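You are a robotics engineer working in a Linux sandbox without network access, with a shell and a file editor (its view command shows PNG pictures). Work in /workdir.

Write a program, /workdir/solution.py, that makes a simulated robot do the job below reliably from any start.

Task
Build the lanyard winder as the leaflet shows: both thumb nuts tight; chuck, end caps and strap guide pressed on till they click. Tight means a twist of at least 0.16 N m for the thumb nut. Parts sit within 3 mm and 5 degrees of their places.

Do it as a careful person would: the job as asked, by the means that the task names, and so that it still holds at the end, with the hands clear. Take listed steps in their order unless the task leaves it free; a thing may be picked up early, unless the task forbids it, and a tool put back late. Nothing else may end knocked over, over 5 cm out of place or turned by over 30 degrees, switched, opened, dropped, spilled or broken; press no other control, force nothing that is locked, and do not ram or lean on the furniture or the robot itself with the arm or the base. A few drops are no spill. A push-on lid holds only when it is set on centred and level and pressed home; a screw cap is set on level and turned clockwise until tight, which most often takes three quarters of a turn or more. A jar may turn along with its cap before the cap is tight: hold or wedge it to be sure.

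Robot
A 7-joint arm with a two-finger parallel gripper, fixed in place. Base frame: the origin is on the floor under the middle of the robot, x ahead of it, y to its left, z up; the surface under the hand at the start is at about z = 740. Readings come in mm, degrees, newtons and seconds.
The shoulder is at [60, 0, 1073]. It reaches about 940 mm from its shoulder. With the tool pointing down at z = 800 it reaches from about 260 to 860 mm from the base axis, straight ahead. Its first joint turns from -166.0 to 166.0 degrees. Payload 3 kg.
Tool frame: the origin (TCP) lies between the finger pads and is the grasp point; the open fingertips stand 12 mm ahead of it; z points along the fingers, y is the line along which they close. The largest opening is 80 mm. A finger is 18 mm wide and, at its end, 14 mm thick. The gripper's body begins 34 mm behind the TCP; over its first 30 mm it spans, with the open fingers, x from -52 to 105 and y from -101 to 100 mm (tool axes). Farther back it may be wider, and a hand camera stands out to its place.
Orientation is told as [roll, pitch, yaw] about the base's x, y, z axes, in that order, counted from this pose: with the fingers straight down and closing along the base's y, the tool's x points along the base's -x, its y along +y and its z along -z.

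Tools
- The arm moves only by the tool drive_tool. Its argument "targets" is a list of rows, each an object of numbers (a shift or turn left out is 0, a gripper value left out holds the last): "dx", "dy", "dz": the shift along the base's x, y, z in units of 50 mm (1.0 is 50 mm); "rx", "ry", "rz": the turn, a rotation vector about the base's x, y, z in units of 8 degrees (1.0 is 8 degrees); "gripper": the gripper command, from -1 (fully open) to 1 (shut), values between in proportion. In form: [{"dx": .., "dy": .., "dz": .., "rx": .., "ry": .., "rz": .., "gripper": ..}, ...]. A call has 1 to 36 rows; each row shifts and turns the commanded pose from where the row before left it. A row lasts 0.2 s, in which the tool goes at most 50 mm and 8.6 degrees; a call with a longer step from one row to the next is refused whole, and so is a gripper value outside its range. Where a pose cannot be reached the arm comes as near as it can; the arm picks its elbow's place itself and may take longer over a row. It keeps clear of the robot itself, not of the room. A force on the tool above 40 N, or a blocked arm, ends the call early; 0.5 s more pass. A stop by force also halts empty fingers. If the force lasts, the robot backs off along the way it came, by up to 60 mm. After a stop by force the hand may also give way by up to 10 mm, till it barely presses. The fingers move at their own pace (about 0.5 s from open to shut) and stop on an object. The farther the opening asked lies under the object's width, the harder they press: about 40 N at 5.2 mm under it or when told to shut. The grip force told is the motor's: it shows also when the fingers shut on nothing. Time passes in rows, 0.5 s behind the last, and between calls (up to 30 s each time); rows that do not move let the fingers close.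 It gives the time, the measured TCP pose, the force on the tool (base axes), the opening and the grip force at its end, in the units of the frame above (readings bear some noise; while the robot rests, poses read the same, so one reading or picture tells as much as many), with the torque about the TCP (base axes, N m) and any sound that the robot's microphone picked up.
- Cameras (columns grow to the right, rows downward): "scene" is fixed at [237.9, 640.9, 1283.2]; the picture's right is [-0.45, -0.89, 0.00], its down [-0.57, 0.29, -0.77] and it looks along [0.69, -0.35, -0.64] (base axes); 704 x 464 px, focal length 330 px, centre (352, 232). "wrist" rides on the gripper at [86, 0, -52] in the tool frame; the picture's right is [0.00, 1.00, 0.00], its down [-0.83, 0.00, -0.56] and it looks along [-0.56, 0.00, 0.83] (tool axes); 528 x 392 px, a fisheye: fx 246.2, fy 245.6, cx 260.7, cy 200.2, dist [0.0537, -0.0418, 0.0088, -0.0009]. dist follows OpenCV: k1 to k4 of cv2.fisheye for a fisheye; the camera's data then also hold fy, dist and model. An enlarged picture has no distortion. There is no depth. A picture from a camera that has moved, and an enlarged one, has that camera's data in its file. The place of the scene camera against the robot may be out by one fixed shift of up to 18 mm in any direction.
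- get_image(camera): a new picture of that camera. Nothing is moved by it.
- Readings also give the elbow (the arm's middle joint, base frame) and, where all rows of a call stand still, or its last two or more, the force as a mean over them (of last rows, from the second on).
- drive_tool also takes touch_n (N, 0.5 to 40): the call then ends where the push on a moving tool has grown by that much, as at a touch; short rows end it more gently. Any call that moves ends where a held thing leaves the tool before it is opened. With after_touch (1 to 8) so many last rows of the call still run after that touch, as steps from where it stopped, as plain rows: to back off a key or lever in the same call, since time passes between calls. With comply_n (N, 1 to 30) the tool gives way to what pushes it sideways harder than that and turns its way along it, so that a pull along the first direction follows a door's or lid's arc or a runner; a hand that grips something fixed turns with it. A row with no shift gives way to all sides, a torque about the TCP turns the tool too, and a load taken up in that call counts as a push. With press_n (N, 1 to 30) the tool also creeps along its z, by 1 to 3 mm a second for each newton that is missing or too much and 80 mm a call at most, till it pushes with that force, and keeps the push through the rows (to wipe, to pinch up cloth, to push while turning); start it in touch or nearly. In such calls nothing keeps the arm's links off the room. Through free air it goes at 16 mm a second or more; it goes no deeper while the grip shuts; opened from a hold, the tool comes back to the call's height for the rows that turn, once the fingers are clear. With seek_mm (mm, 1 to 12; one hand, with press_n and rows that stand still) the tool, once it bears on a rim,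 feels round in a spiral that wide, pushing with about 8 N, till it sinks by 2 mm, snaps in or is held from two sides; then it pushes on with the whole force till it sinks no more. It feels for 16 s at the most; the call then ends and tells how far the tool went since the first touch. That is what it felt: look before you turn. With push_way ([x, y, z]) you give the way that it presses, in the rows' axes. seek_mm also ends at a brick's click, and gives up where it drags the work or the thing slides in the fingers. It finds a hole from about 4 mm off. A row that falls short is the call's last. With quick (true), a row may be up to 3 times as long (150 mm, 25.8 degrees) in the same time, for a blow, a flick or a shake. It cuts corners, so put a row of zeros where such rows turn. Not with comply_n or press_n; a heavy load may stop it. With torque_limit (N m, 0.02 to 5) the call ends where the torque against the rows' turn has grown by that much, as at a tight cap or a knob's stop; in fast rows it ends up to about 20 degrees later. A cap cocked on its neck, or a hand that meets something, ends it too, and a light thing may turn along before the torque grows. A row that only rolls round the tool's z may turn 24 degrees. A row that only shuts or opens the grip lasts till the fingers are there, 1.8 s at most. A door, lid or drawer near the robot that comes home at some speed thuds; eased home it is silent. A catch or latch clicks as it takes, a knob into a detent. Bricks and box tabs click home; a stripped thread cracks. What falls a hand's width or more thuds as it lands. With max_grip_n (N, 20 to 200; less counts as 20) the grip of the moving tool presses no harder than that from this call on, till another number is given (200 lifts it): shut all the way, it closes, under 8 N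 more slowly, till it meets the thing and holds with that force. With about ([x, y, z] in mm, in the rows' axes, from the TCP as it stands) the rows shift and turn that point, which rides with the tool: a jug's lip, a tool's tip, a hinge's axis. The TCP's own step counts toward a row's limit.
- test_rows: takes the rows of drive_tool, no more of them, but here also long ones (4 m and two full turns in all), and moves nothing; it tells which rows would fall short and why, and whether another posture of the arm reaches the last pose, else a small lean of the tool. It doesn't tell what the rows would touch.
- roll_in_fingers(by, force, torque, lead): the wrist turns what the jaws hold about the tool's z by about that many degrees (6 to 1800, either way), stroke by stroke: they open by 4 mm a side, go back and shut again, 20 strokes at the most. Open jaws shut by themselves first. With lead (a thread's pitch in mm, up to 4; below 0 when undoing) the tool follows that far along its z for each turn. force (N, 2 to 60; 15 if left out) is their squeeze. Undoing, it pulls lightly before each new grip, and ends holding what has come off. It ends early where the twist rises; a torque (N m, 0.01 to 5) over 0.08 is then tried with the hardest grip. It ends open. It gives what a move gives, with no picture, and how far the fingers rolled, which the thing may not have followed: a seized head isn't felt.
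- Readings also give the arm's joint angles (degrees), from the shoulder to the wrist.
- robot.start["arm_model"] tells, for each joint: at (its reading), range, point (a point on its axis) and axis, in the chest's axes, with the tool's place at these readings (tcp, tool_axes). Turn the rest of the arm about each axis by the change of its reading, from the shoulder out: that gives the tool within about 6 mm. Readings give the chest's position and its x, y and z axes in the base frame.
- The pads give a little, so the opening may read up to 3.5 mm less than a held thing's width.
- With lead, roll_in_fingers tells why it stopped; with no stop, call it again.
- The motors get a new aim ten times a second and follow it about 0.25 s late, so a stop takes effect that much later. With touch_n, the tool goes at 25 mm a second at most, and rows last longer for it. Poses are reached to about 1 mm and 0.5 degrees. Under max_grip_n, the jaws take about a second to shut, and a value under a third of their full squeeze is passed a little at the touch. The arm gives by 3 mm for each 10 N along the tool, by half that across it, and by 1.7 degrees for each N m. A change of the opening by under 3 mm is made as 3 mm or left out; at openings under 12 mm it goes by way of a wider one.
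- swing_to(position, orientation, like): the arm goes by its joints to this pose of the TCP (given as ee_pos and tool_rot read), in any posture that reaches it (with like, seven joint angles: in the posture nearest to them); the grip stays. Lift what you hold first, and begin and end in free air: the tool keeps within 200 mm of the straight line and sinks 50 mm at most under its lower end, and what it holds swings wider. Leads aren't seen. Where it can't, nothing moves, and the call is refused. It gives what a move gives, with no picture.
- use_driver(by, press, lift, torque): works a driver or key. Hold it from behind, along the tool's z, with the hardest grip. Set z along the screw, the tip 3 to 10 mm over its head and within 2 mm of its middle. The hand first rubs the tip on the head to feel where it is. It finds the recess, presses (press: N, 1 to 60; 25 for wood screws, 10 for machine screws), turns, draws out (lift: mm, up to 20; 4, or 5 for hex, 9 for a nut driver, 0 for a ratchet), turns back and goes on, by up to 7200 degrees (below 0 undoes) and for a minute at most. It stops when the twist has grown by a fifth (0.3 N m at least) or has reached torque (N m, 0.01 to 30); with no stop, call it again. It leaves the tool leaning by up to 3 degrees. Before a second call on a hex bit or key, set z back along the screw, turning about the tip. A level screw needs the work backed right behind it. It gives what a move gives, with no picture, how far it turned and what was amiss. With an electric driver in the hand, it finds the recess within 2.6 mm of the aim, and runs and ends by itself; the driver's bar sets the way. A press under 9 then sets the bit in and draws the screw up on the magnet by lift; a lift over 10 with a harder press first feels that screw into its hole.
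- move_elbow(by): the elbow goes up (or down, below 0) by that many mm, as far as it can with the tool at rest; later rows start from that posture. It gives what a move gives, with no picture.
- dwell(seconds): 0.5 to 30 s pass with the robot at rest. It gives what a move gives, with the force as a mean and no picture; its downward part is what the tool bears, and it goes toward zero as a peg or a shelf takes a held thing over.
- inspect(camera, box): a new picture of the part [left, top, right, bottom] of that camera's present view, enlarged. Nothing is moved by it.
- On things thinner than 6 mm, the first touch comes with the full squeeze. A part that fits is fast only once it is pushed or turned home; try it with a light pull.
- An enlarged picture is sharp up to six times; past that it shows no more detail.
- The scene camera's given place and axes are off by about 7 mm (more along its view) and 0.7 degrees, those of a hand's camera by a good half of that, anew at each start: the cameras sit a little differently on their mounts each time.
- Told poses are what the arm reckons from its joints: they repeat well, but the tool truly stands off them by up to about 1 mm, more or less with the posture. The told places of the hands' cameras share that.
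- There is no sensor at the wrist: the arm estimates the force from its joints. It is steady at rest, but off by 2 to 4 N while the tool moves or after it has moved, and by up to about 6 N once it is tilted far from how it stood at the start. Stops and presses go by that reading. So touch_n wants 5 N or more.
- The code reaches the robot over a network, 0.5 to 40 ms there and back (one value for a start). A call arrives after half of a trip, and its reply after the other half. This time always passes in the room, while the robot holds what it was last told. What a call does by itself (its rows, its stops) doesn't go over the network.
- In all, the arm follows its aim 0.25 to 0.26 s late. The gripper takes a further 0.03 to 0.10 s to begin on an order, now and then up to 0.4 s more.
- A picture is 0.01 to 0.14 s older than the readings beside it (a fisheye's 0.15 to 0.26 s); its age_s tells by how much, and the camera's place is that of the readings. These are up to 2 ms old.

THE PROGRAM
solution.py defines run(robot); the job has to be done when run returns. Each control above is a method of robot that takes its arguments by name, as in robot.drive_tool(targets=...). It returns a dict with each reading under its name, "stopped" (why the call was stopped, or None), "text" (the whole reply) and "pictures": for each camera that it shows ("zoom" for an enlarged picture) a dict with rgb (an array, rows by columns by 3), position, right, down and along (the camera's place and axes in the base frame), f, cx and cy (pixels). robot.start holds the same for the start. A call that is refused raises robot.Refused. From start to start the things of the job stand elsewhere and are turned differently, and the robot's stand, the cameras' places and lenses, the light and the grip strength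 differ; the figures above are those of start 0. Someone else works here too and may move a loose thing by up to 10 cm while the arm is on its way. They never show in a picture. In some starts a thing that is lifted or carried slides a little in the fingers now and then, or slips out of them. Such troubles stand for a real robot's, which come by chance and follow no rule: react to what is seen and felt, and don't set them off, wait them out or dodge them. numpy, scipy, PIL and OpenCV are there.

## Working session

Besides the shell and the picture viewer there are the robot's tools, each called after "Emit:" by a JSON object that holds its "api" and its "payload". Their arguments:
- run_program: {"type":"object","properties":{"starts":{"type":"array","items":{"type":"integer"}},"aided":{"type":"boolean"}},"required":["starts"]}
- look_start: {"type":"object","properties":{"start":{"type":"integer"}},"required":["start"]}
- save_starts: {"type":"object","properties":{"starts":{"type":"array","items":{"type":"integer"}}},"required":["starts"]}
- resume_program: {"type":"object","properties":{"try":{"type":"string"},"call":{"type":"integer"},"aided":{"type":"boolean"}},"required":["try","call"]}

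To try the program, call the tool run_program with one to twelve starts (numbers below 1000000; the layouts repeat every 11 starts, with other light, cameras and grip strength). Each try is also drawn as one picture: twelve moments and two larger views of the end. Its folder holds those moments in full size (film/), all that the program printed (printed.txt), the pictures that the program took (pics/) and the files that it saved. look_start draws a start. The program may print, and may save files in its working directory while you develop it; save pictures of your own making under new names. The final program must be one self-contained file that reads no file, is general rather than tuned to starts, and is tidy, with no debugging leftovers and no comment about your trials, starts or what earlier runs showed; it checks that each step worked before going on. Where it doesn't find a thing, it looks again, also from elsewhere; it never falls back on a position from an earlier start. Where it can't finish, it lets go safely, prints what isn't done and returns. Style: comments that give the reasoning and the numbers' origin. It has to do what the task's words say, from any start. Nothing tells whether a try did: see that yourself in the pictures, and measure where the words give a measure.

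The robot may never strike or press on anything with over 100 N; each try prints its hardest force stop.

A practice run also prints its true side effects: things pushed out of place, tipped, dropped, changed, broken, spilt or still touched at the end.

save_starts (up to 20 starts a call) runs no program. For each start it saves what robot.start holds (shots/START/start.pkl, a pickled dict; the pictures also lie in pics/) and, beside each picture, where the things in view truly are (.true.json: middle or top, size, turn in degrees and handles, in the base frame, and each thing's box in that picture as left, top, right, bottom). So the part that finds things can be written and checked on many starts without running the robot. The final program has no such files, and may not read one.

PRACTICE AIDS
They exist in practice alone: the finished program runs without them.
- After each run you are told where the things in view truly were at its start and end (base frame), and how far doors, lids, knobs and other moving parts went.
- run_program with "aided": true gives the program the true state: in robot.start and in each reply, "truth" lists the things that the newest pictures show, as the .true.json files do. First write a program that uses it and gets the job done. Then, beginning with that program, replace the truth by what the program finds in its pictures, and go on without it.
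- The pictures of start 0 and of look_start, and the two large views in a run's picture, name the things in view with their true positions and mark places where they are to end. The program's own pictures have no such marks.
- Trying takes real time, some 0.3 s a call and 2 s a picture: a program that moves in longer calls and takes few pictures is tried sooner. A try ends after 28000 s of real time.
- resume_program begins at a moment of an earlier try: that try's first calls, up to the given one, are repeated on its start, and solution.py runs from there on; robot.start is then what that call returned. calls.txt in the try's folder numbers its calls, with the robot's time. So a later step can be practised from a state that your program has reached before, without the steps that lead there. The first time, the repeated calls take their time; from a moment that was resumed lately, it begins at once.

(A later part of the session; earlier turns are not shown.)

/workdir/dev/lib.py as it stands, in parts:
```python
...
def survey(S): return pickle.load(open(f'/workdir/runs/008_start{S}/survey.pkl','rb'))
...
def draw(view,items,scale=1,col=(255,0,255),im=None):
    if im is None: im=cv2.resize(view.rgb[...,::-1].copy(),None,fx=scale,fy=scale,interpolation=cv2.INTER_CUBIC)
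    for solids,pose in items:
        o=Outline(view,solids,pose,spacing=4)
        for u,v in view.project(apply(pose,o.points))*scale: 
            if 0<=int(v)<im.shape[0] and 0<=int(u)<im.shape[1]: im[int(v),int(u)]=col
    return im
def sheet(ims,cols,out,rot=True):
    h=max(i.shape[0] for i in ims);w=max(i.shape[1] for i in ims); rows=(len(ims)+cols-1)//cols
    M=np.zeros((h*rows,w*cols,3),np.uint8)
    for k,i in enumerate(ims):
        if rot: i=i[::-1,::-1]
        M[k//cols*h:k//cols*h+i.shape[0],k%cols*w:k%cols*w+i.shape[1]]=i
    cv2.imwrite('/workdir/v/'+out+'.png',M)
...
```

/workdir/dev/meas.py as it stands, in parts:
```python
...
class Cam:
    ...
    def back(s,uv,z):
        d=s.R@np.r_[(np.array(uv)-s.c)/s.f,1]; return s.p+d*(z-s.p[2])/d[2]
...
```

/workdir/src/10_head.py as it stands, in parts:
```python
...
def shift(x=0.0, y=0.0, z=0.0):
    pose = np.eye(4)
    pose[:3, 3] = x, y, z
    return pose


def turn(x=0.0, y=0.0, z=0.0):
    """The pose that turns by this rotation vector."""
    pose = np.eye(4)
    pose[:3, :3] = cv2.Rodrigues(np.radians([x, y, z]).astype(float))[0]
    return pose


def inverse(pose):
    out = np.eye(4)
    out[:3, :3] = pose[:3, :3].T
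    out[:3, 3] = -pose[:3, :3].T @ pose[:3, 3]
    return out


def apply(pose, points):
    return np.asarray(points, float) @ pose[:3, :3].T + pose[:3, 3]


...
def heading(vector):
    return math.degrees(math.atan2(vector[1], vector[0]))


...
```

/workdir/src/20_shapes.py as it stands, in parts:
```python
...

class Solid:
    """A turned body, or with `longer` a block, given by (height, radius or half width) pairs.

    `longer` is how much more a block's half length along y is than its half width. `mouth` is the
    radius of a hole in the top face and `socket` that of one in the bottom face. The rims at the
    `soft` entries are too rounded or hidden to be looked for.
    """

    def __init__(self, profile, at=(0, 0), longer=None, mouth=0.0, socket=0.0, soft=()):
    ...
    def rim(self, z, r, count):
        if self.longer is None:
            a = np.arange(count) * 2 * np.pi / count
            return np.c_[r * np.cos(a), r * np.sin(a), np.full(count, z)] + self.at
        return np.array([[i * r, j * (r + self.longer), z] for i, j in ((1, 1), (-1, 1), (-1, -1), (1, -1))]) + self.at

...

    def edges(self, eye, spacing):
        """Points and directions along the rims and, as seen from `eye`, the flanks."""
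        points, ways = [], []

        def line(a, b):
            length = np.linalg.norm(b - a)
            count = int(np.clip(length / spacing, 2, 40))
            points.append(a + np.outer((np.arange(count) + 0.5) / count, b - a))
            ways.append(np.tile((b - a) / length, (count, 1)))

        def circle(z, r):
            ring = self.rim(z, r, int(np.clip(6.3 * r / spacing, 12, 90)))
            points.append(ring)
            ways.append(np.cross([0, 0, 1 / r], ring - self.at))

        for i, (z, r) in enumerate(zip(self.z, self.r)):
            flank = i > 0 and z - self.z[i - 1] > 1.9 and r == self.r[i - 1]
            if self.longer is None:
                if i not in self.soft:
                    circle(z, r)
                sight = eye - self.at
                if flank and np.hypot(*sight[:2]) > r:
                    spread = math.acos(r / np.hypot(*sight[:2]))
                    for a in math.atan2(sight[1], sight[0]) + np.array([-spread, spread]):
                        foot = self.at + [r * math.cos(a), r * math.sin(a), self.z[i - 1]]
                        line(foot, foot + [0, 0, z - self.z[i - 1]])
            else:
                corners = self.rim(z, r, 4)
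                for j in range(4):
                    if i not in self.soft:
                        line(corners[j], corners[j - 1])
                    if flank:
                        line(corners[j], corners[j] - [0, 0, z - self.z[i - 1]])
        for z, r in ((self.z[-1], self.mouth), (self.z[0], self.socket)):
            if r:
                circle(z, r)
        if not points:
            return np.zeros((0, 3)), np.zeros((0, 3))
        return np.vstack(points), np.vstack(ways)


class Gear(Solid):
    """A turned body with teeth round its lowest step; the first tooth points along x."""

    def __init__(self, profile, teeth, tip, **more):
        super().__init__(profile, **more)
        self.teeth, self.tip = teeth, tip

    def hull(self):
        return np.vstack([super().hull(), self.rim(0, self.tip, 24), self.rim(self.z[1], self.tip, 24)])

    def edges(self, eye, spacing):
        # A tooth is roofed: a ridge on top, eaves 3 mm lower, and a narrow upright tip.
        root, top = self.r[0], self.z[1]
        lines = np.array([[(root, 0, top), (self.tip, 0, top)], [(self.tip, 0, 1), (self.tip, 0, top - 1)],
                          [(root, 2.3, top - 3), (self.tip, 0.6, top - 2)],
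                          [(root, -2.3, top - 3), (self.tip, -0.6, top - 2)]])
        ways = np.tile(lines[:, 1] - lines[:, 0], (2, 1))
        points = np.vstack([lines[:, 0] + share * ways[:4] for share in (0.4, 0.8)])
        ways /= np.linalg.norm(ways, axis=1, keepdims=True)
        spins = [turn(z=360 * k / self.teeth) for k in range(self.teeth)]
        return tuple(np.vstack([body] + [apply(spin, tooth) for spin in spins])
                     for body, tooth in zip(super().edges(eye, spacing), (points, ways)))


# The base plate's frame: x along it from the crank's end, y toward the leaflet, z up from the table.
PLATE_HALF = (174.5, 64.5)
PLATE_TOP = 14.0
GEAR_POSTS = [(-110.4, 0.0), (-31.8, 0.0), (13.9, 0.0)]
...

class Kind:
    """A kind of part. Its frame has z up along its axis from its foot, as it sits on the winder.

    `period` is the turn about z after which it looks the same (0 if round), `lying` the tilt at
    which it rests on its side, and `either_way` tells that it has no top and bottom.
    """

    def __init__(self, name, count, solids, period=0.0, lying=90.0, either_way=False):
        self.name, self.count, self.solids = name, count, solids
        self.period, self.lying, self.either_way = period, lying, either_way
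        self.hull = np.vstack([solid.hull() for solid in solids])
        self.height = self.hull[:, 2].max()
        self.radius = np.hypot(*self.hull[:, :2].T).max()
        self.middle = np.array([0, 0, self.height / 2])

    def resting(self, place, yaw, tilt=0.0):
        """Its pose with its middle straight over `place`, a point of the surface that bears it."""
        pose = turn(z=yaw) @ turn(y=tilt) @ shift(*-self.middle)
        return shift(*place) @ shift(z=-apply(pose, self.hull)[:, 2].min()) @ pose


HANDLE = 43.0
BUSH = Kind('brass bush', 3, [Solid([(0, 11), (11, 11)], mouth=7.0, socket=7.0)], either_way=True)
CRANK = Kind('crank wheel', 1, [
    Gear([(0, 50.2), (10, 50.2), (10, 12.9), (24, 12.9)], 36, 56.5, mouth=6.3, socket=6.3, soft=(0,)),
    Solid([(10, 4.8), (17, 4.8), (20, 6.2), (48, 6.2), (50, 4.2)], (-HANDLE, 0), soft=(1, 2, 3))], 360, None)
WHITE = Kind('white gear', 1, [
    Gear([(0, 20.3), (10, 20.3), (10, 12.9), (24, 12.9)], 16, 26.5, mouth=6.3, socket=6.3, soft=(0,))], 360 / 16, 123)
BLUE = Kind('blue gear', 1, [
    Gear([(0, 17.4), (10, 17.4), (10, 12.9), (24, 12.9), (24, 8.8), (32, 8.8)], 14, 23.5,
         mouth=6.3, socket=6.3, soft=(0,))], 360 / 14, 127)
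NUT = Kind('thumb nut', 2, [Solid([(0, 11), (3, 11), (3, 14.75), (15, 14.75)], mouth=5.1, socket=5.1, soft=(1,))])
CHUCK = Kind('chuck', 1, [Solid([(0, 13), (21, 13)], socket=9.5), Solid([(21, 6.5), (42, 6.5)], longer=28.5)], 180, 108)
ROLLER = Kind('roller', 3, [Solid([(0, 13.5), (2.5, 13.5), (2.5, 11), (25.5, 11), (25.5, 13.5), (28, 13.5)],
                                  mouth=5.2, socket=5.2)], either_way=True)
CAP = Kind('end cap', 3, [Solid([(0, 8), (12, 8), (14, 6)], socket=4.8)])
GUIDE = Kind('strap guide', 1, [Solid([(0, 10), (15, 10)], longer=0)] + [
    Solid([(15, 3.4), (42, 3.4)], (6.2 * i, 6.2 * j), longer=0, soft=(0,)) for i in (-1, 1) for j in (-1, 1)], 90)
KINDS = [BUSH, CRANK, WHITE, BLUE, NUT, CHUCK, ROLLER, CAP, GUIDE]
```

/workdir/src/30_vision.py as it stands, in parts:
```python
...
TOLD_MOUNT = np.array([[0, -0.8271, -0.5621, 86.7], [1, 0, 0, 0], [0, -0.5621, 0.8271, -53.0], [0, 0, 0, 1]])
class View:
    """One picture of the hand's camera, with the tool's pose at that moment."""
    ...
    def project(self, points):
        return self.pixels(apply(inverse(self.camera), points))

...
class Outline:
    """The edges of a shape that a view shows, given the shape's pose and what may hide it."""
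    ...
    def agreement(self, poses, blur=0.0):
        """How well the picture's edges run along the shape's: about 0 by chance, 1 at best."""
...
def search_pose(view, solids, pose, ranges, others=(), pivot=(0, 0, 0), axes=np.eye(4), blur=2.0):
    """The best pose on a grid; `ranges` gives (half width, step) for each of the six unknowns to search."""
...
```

View /workdir/v/a.png

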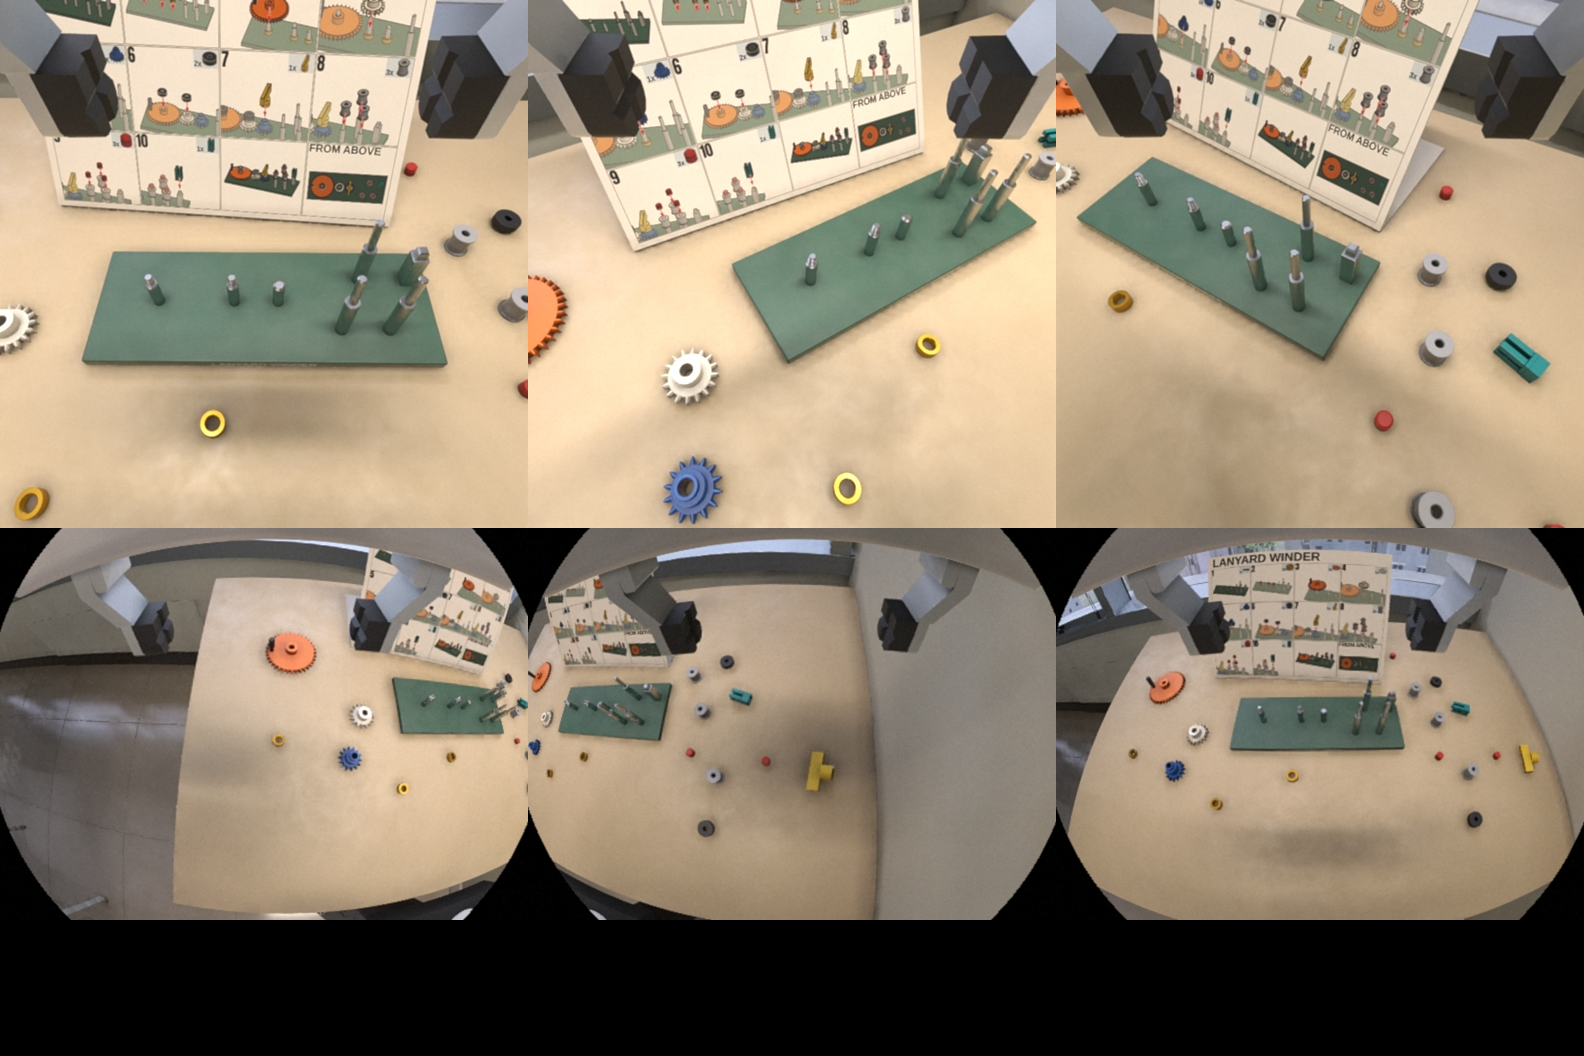

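View /workdir/v/b.png

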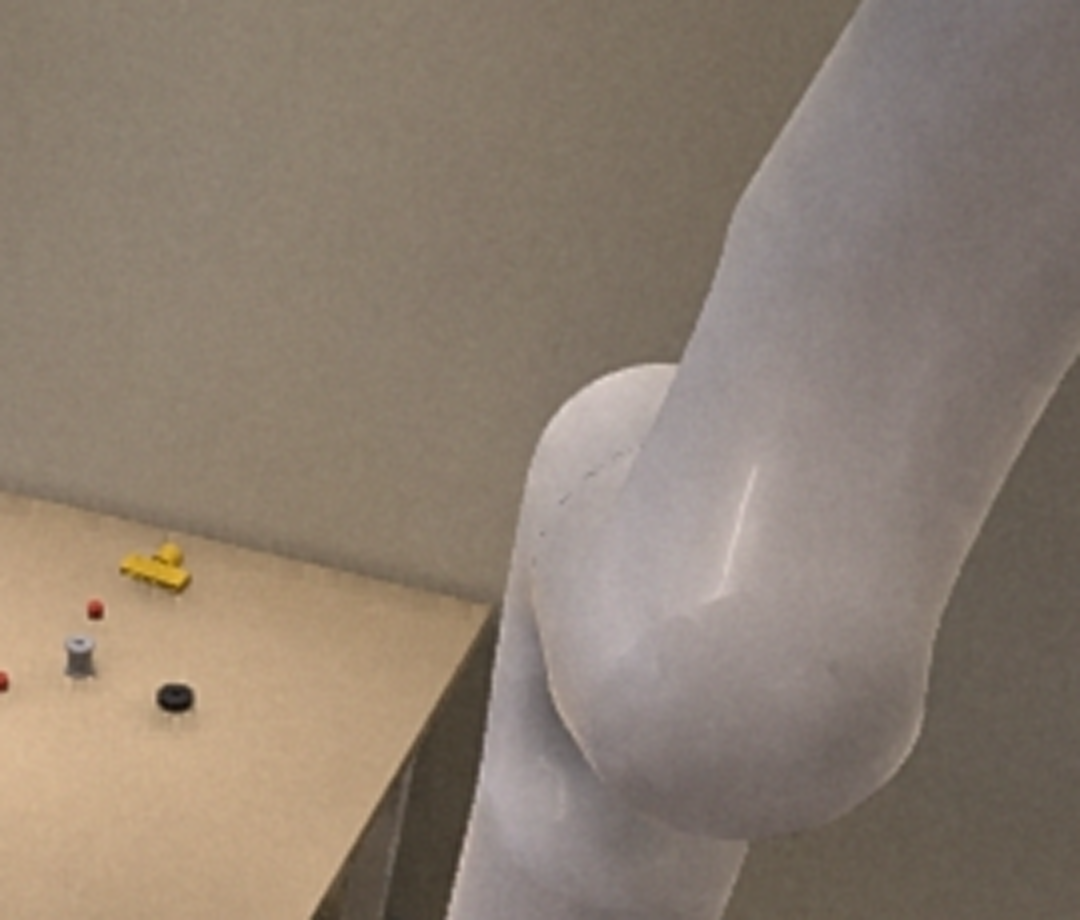

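```bash
cd /workdir && cat > dev/t4.py <<'E'
exec(open('dev/lib.py').read())
from scipy.optimize import least_squares
cal=pickle.load(open('dev/cal.pkl','rb'))
M6=TOLD_MOUNT@shift(1.11,-.97,7.33)@turn(.14,.15,-.41)
A,B,C=[View(pickle.load(open(f'runs/005_start6/leaf{n}.pkl','rb'))['pic'],M6,80) for n in 'ABC']
F=View(survey(17)['first'],cal[17][0],80)
P=shift(620,10,740)@turn(z=-90)
def pose(x): return P@shift(x[0],x[1],x[2])@turn(z=x[3])@turn(x=-x[4])
obs=[(A,(62,205),(-1,0)),(A,(392,224),(1,0)),(B,(107,249),(-1,0)),(B,(395,152),(1,0)),(C,(325,230),(1,0)),(F,(152,25),(-1,1)),(F,(336,25),(1,1)),(C,(421,0),(1,None)),(B,(391,0),(1,None)),(A,(433,0),(1,None)),(B,(0,47),(-1,None))]
def res(x):
    r=[];k=7
    for v,p,(s,h) in obs[:7]:
        H,W=v.rgb.shape[:2]
        r+=list(v.project(apply(pose(x),[s*x[5],0,h*x[6]]))-[W-p[0],H-p[1]])
    return np.array(r+[(x[2]-3)])
x=least_squares(res,[-50,140,3,0,20,210,300]).x; print(x,res(x))
ims=[]
for v in (A,B,C,F):
    X,Z=np.meshgrid(np.arange(-240,240,1.),np.arange(340,-20,-1.)); uv=v.project(apply(pose(x),np.dstack([X,0*X,Z]))).astype(np.float32)-.5
    im=cv2.remap(v.rgb[...,::-1],uv[...,0],uv[...,1],cv2.INTER_LINEAR); ims.append(cv2.resize(im,None,fx=1.5,fy=1.5))
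sheet(ims,2,'a',False)
E
python3 dev/t4.py
```

```text
[-54.42 130.57   3.36  -4.43  28.64 209.76 308.64] [ 0.06  1.16  2.44 -1.25 -0.3  -0.88 -0.53  1.43 -1.19 -0.61 -0.66 -2.12 -0.87  1.91  0.36]
```

View /workdir/v/a.png

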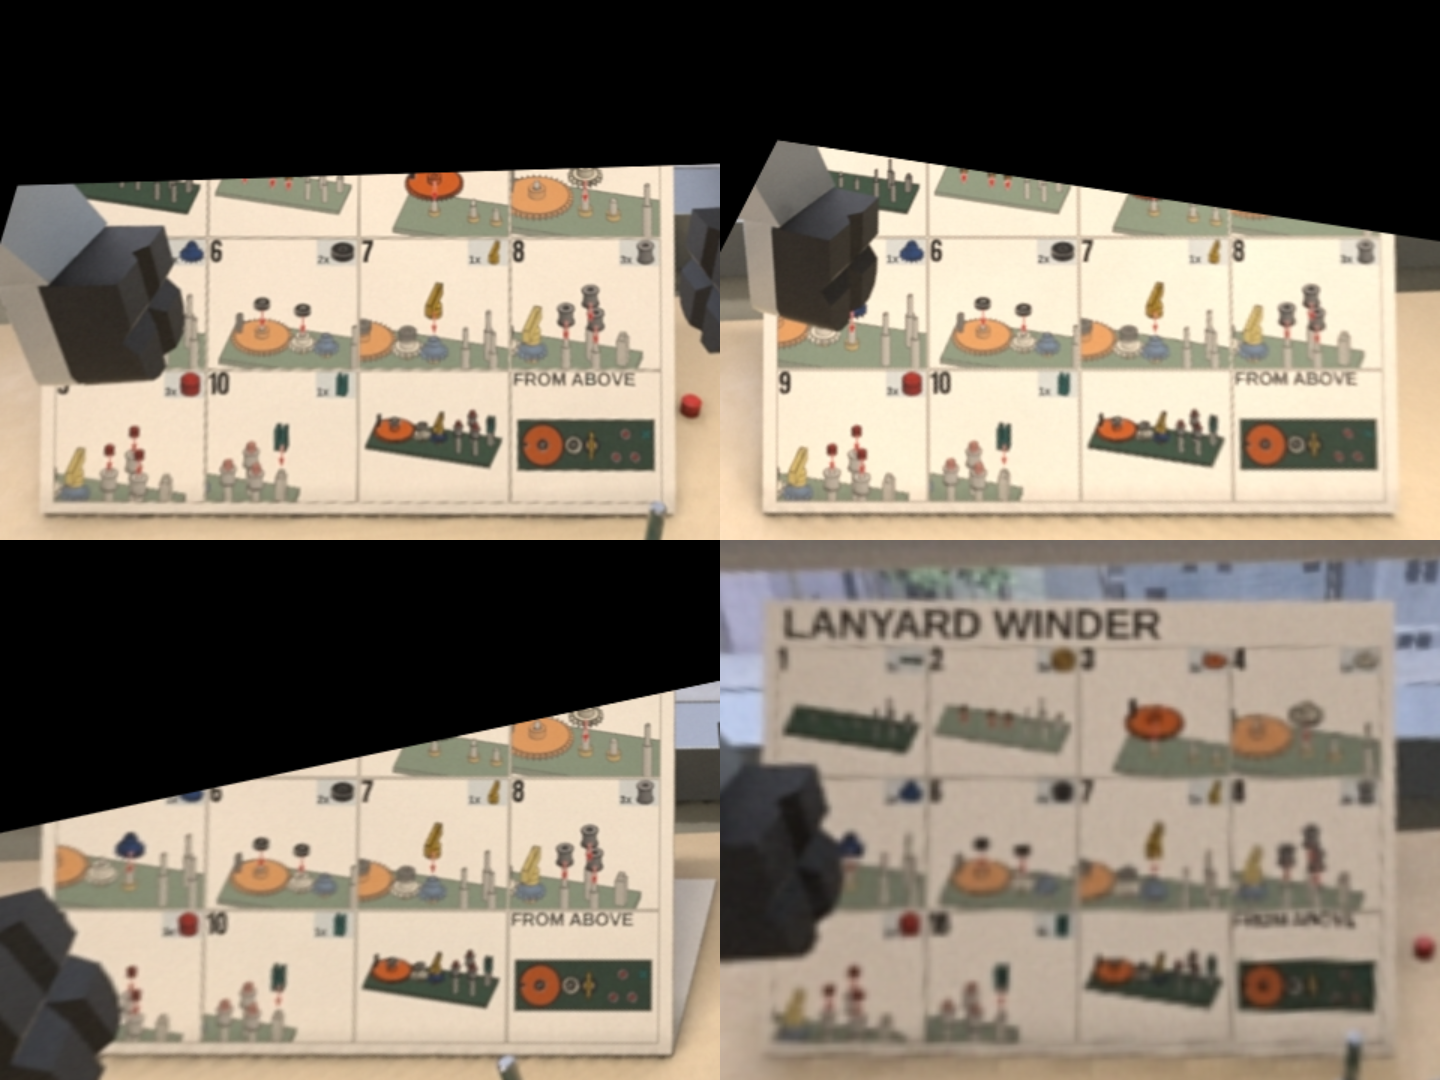

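```bash
cd /workdir
python3 - <<'E'
import pickle,numpy as np
np.set_printoptions(precision=3,suppress=True,linewidth=160)
for s in range(11):
    d=pickle.load(open(f'shots/{s}/start.pkl','rb')); print(s,d['ee_pos'],d['tool_rot'],d['joint angles'],d['chest position'],d['gripper_width'])
m=d['arm_model']; print(d.keys()); print(m)
E
cat runs/007_start4/printed.txt | head -30; cat runs/007_start4/calls.txt | head -8
```

```text
0 [497.8, -113.9, 1008.9] [0.0, 0.0, 0.0] [15.6, -13.4, -29.8, 141.5, -8.6, 50.6, -8.1] [-0.1, -0.0, 1072.8] 79.9
1 [550.0, -15.5, 1016.2] [0.0, 0.0, 0.0] [4.1, -6.0, -5.8, 134.2, -0.8, 51.7, -1.2] [-0.0, -0.0, 1073.0] 79.9
2 [501.7, -164.8, 1080.9] [0.0, 0.0, -0.1] [10.8, -15.5, -29.5, 131.9, -8.5, 61.9, -13.7] [0.1, -0.0, 1073.0] 80.2
3 [195.1, -464.9, 1049.0] [0.1, 0.0, 0.0] [-71.9, -9.3, -1.8, 132.6, -0.4, 56.8, -73.5] [-0.1, 0.1, 1072.9] 80.0
4 [299.3, -270.0, 995.3] [0.0, 0.0, 0.0] [-45.5, -27.3, -3.1, 158.2, -1.9, 49.1, -47.0] [0.1, 0.1, 1073.0] 80.0
5 [376.0, 415.4, 1042.8] [0.1, -0.1, 0.0] [52.3, -2.7, 0.5, 126.1, 0.0, 56.4, 52.8] [-0.2, -0.1, 1073.0] 80.2
6 [467.3, 130.6, 1027.7] [0.0, 0.0, 0.0] [16.7, -17.6, 1.1, 144.5, 0.4, 53.1, 17.5] [0.2, -0.1, 1073.1] 80.0
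7 [407.1, 269.6, 1063.7] [-0.1, 0.0, 0.0] [37.5, -18.1, 0.3, 139.3, 0.1, 58.8, 37.7] [-0.1, 0.1, 1073.0] 79.9
8 [415.3, -205.1, 1059.1] [0.0, 0.0, 0.0] [-7.2, -24.8, -21.6, 144.4, -10.3, 59.4, -21.6] [-0.0, 0.0, 1073.1] 80.1
9 [389.9, -336.0, 1024.5] [0.0, -0.1, 0.0] [-43.1, -9.9, -2.4, 137.2, -0.5, 52.6, -45.1] [-0.1, -0.1, 1072.9] 79.9
10 [417.4, 247.4, 1033.9] [0.0, 0.0, 0.0] [33.2, -16.9, 1.5, 142.8, 0.5, 54.0, 34.3] [-0.1, 0.2, 1073.1] 80.2
dict_keys(['stopped', 'text', 'clock', 'ee_pos', 'tool_rot', 'wrist_force', 'ft_torque', 'gripper_width', 'gripper_force', 'joint angles', 'elbow', 'chest position', 'chest axes', 'pictures', 'arm_model'])
{'at': [33.16, -16.86, 1.52, 142.81, 0.51, 54.03, 34.32], 'range': [[-164.0, 164.0], [-99.0, 99.0], [-164.0, 164.0], [6.0, 174.0], [-164.0, 164.0], [-33.0, 179.0], [-209.0, 119.0]], 'point': [[60.0, 0.0, 0.0], [60.0, 0.0, 0.0], [-16.7, -50.1, 302.4], [48.2, -5.1, 326.3], [344.5, 198.0, 167.7], [344.5, 198.0, 167.7], [417.3, 247.6, 60.7]], 'axis': [[0.0, 0.0, 1.0], [-0.547, 0.8371, 0.0], [-0.2428, -0.1586, 0.957], [-0.568, 0.823, -0.0077], [0.6687, 0.4561, -0.5871], [-0.5637, 0.826, -0.0004], [0.0005, -0.0002, -1.0]], 'slides': [False, False, False, False, False, False, False], 'tcp': [417.3, 247.5, -39.3], 'tool_axes': [[-1.0, 0.0002, -0.0005], [0.0002, 1.0, -0.0002], [0.0005, -0.0002, -1.0]]}
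over [ 0.9 -0.1  0.2] [0.0, 0.1, 0.0] [-0.3, 0.4, -0.4] 2.7
 down [ 0.7 -0.6  0.3] [0.0, 0.0, 0.0] [0.1, 0.1, -0.1] 4.0
 dwell [ 0.7 -0.7  0.5] [0.0, 0.0, 0.0] [0.2, 0.1, -0.1] 5.0
   fb [-0.3 -0.1 -0.5] [-0.7  0.7 -0.5]
   fb [-0.2 -0.1 -0.4] [-0.4  0.8  0. ]
   fb [0.5 0.6 0.7] [-0.2  0.9  0.4]
   fb [-0.2 -0.1 -0.5] [-0.7  0.3 -0.3]
 dither [ 0.3 -0.1  0. ] [0.0, 0.0, 0.0] [-0.3, -0.9, -0.4] 12.0
   slow [ 0.4 -0.3  0.6] [0.0, 0.0, 0.0] [1.0, 1.4, 0.6] 13.3
   slow [ 0.4 -0.5  0.6] [0.0, 0.0, 0.0] [-0.3, 0.5, 1.4] 14.7
   slow [ 0.4 -0.5  0.6] [0.0, 0.0, 0.0] [0.2, 0.2, 0.3] 16.0
over [-0.  -0.8  1.3] [0.2, -0.1, 0.1] [0.0, 1.1, 0.4] 17.3
 down [ 0.2 -0.6  0.8] [0.0, 0.0, 0.0] [0.2, 1.4, 0.7] 18.6
 dwell [ 0.2 -0.7  1. ] [0.0, 0.0, 0.0] [0.2, 1.5, 0.8] 19.7
 dither [-0.1 -0.5  1.2] [0.0, 0.0, 0.0] [0.9, 0.5, 0.8] 23.0
   slow [-0.  -0.6  0.7] [0.0, 0.0, 0.0] [-0.9, -0.2, 1.2] 24.3
   slow [-0.1 -0.5  1.6] [0.0, 0.0, 0.0] [-0.1, -0.2, 1.1] 25.6
   slow [ 0.3 -0.4  1.4] [0.0, 0.0, 0.0] [0.7, 0.2, 0.1] 27.0
over [-0.5  0.2  1.7] [0.0, 0.0, 0.0] [-0.8, 0.0, 0.9] 29.8
 down [-0.2  0.1  1.7] [0.0, 0.0, 0.0] [0.0, -0.9, 2.2] 31.2
 dwell [-0.2  0.2  2. ] [0.0, 0.0, 0.0] [-0.2, -1.0, 2.0] 32.2
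   fb [-0.2  0.3 -0.2] [ 0.2 -0.2 -2. ]
   fb [ 0.7 -0.5 -0.2] [ 0.5 -0.4 -1.8]
   fb [-0.2 -0.  -0.3] [-0.2  0.1 -1.6]
   fb [-0.1 -0.  -0.3] [ 0.   0.2 -1.3]
 dither [ 0.1 -0.1  1.6] [0.0, 0.0, 0.0] [0.6, 1.1, 0.6] 39.1
   slow [-0.1 -0.2  1.4] [0.0, 0.0, 0.0] [-0.4, 0.6, 1.8] 40.5
   slow [ 0.1 -0.   2. ] [0.0, 0.0, 0.0] [-0.4, -0.5, 1.7] 41.8
   slow [0.1 0.1 2. ] [0.0, 0.0, 0.0] [1.0, 0.7, 0.3] 43.1
over [-0.3 -0.1  1.6] [0.2, 0.0, 0.1] [0.4, -0.2, 1.0] 44.2
1 2.7 s drive_tool
2 4.0 s drive_tool
3 5.0 s dwell
4 5.8 s drive_tool
5 6.5 s drive_tool
6 7.2 s drive_tool
7 7.9 s drive_tool
8 8.7 s drive_tool
```

```bash
cd /workdir && python3 - <<'E'
s=open('src/20_shapes.py').read()
s=s.replace('''

# The base plate's frame''','''

class Lines:
    """Straight edges, given by their ends, that hide nothing."""

    def __init__(self, ends):
        self.ends = np.array(ends, float)
        self.at = self.ends.mean((0, 1))

    def contains(self, points):
        return np.zeros(points.shape[:-1], bool)

    def edges(self, eye, spacing):
        pieces = [line(a, b, spacing) for a, b in self.ends]
        return np.vstack([p[0] for p in pieces]), np.vstack([p[1] for p in pieces])


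# The base plate's frame''',1)
s=s.replace('''class Solid:''','''def line(a, b, spacing):
    """Points along a straight edge and its direction at each."""
    length = np.linalg.norm(b - a)
    count = int(np.clip(length / spacing, 2, 40))
    return a + np.outer((np.arange(count) + 0.5) / count, b - a), np.tile((b - a) / length, (count, 1))


class Solid:''',1)
old=s[s.index('        points, ways = [], []'):s.index('        for i, (z, r) in enumerate(zip(self.z, self.r)):')]
s=s.replace(old,'''        pieces = [(np.zeros((0, 3)), np.zeros((0, 3)))]

        def circle(z, r):
            ring = self.rim(z, r, int(np.clip(6.3 * r / spacing, 12, 90)))
            return ring, np.cross([0, 0, 1 / r], ring - self.at)

''')
s=s.replace("                    circle(z, r)\n                sight","                    pieces.append(circle(z, r))\n                sight")
s=s.replace("line(foot, foot + [0, 0, z - self.z[i - 1]])","pieces.append(line(foot, foot + [0, 0, z - self.z[i - 1]], spacing))")
s=s.replace("line(corners[j], corners[j - 1])","pieces.append(line(corners[j], corners[j - 1], spacing))")
s=s.replace("line(corners[j], corners[j] - [0, 0, z - self.z[i - 1]])","pieces.append(line(corners[j], corners[j] - [0, 0, z - self.z[i - 1]], spacing))")
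old=s[s.index("        for z, r in ((self.z[-1], self.mouth)"):s.index("\n\nclass Gear")]
s=s.replace(old,'''        pieces += [circle(z, r) for z, r in ((self.z[-1], self.mouth), (self.z[0], self.socket)) if r]
        return np.vstack([p[0] for p in pieces]), np.vstack([p[1] for p in pieces])
''')
s=s.replace('''    def edges(self, eye, spacing):
        """Points and directions along the rims''','''    def cloud(self):
        """Points on its surface, at most 10 mm apart, to keep the hand away from."""
        levels = [(z, r) for z, r in zip(self.z, self.r)]
        levels += [(z, np.interp(z, self.z, self.r)) for z in np.arange(self.z[0] + 10, self.z[-1] - 4, 10)]
        rims = [self.rim(z, r, int(8 + r)) for z, r in levels]
        if self.longer is not None:
            rims += [line(rim[j - 1], rim[j], 8)[0] for rim in rims for j in range(4)]
        return np.vstack(rims)

    def edges(self, eye, spacing):
        """Points and directions along the rims''',1)
s=s.replace('''    def edges(self, eye, spacing):
        # A tooth''','''    def cloud(self):
        return np.vstack([super().cloud(), self.rim(self.z[1], self.tip, 2 * self.teeth)])

    def edges(self, eye, spacing):
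        # A tooth''',1)
s=s.replace('''

class Kind:''','''
# The leaflet's frame: x along its lower edge from the middle, y toward its back. It is 420 x 300 mm,
# leans back by 28.6 degrees on a foot as deep as it leans, and is ruled into 4 x 3 fields.
LEAFLET_FACE = shift(z=2) @ turn(x=-28.6)
LEAFLET_RULES = Lines(apply(
    LEAFLET_FACE, [[(x, 0, 6), (x, 0, 270)] for x in (-210, -202, -101, 0, 101, 202, 210)]
    + [[(-202, 0, z), (202, 0, z)] for z in (-1, 7, 95, 183, 271)]))
LEAFLET_CLOUD = np.vstack([
    apply(LEAFLET_FACE, [(x, 3, z) for x in np.linspace(-210, 210, 29) for z in np.linspace(0, 301, 21)]),
    [(x, y, 0) for x in (-210, 210) for y in np.linspace(0, 165, 12)]])
TABLE_END = Lines([[(0, -280, 0), (0, 0, 0)], [(0, 0, 0), (0, 280, 0)]])


class Kind:''',1)
s=s.replace('''    `period` is the turn about z after which it looks the same (0 if round), `lying` the tilt at
    which it rests on its side, and `either_way` tells that it has no top and bottom.
    """

    def __init__(self, name, count, solids, period=0.0, lying=90.0, either_way=False):
        self.name, self.count, self.solids = name, count, solids
        self.period, self.lying, self.either_way = period, lying, either_way
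''','''    `tint` is its colour against the table's (see `View.tints`) and `light` the range of its top's
    lightness, `period` the turn about z after which it looks the same (0 if round), `lying` the tilt
    at which it rests on its side; `either_way` tells that it has no top and bottom.
    """

    def __init__(self, name, solids, tint, light=(-9, 9), period=0.0, lying=90.0, either_way=False):
        self.name, self.solids, self.tint, self.light = name, solids, np.array(tint), light
        self.period, self.lying, self.either_way = period, lying, either_way
        self.cloud = np.vstack([solid.cloud() for solid in solids])
''')
s=s[:s.index('HANDLE = 43.0')]+'''HANDLE = 43.0
GREY = (-0.085, 0.17)
BUSH = Kind('brass bush', [Solid([(0, 11), (11, 11)], mouth=7.0, socket=7.0)], (0.11, -0.55), either_way=True)
CRANK = Kind('crank wheel', [
    Gear([(0, 50.2), (10, 50.2), (10, 12.9), (24, 12.9)], 36, 56.5, mouth=6.3, socket=6.3, soft=(0,)),
    Solid([(10, 4.8), (17, 4.8), (20, 6.2), (48, 6.2), (50, 4.2)], (-HANDLE, 0), soft=(1, 2, 3))],
    (0.45, -0.34), period=360, lying=None)
WHITE = Kind('white gear', [
    Gear([(0, 20.3), (10, 20.3), (10, 12.9), (24, 12.9)], 16, 26.5, mouth=6.3, socket=6.3, soft=(0,))],
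    (-0.065, 0.12), light=(0.05, 9), period=360 / 16, lying=134)
BLUE = Kind('blue gear', [
    Gear([(0, 17.4), (10, 17.4), (10, 12.9), (24, 12.9), (24, 8.8), (32, 8.8)], 14, 23.5,
         mouth=6.3, socket=6.3, soft=(0,))], (-0.37, 0.56), period=360 / 14, lying=127)
NUT = Kind('thumb nut', [Solid([(0, 11), (3, 11), (3, 14.75), (15, 14.75)], mouth=5.1, socket=5.1, soft=(1,))],
           GREY, light=(-9, -0.35))
CHUCK = Kind('chuck', [Solid([(0, 13), (21, 13)], socket=9.5), Solid([(21, 6.5), (42, 6.5)], longer=28.5)],
             (0.08, -0.95), period=180, lying=108)
ROLLER = Kind('roller', [Solid([(0, 13.5), (2.5, 13.5), (2.5, 11), (25.5, 11), (25.5, 13.5), (28, 13.5)],
                               mouth=5.2, socket=5.2)], GREY, light=(-0.4, 0.2), either_way=True)
CAP = Kind('end cap', [Solid([(0, 8), (12, 8), (14, 6)], socket=4.8)], (0.66, 0.04))
GUIDE = Kind('strap guide', [Solid([(0, 10), (15, 10)], longer=0)] + [
    Solid([(15, 3.4), (42, 3.4)], (6.2 * i, 6.2 * j), longer=0, soft=(0,)) for i in (-1, 1) for j in (-1, 1)],
    (-0.71, 0.17), period=90)
KINDS = [CRANK, CHUCK, WHITE, BLUE, GUIDE, ROLLER, NUT, BUSH, CAP]
'''
open('src/20_shapes.py','w').write(s)
E
cat > dev/t5.py <<'E'
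exec(open('dev/lib.py').read())
cal=pickle.load(open('dev/cal.pkl','rb'))
ims=[]; out={}
for S in range(11,22):
    d=survey(S); M,P=cal[S]; t=time.time()
    v=View(d['whole'],M,80); f=View(d['wholef'],M,80)
    L=search_pose(f,[LEAFLET_RULES],P@shift(0,170,0),[(140,7),(90,5),0,0,0,(16,2)],axes=P,blur=1.5)
    t1=time.time()-t
    L2=search_pose(v,[LEAFLET_RULES],L,[(8,1.5),(8,1.5),0,0,0,(2,.5)],axes=P,blur=1.0)
    Q=inverse(P)@L; Q2=inverse(P)@L2
    sc=Outline(v,[LEAFLET_RULES],L2).agreement([L2],1.)[0]
    ends=[]
    for side,n in ((-1,'surf1'),(1,'surf2')):
        w=View(d[n],M,80)
        E=search_pose(w,[TABLE_END],P@shift(side*580,0,0),[(250,2.5),0,0,0,0,(20,1)],axes=P,blur=.8)
        R=inverse(P)@E; ends+=[R[0,3],heading(R[:,0]),Outline(w,[TABLE_END],E).agreement([E],.8)[0]]
    print(S,Q[:2,3],'%.1f'%heading(Q[:,0]),Q2[:2,3],'%.1f %.2f %.1fs'%(heading(Q2[:,0]),sc,t1),np.array(ends))
    ims.append(draw(v,[([LEAFLET_RULES],L2)])[330:]); out[S]=L2
sheet(ims,3,'a'); pickle.dump(out,open('dev/leaf.pkl','wb'))
E
python3 dev/t5.py
```

```text
11 [  0. 175.] -2.0 [  3.  170.5] -0.0 0.66 0.8s [-615.     -0.      0.94  615.     -0.      0.85]
12 [ 42. 155.] -6.0 [ 42.  153.5] -5.0 0.63 0.9s [-615.     -0.      0.97  602.5    -0.      0.78]
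13 [-21. 175.] 0.0 [-16.5 175. ] 2.0 0.63 0.9s [-615.      0.      0.97  602.5     0.      0.83]
14 [ 14. 175.] -0.0 [ 17.  176.5] 1.0 0.68 0.9s [-615.     -0.      0.93  615.     -0.      0.88]
15 [-42. 175.] 0.0 [-42.  173.5] 0.0 0.63 0.9s [-612.5     0.      0.94  615.      0.      0.86]
16 [ -7. 170.] -0.0 [ -5.5 167. ] 0.5 0.70 0.9s [-615.     -0.      0.95  615.     -0.      0.86]
17 [-56. 135.] -4.0 [-56. 132.] -4.5 0.62 0.9s [-615.      0.      0.91  615.      0.      0.87]
18 [-91. 160.] -2.0 [-88.  158.5] -0.5 0.66 0.9s [-615.      0.      0.97  617.5    -1.      0.79]
19 [ 56. 160.] -0.0 [ 57.5 155.5] -0.5 0.59 1.0s [-615.      1.      0.91  615.     -0.      0.86]
20 [-14. 170.] 4.0 [-14.  168.5] 4.0 0.61 0.9s [-615.     -0.      0.97  615.     -0.      0.86]
21 [-28. 175.] -4.0 [-25.  173.5] -2.0 0.66 0.9s [-615.      0.      0.95  617.5    -1.      0.8 ]
```

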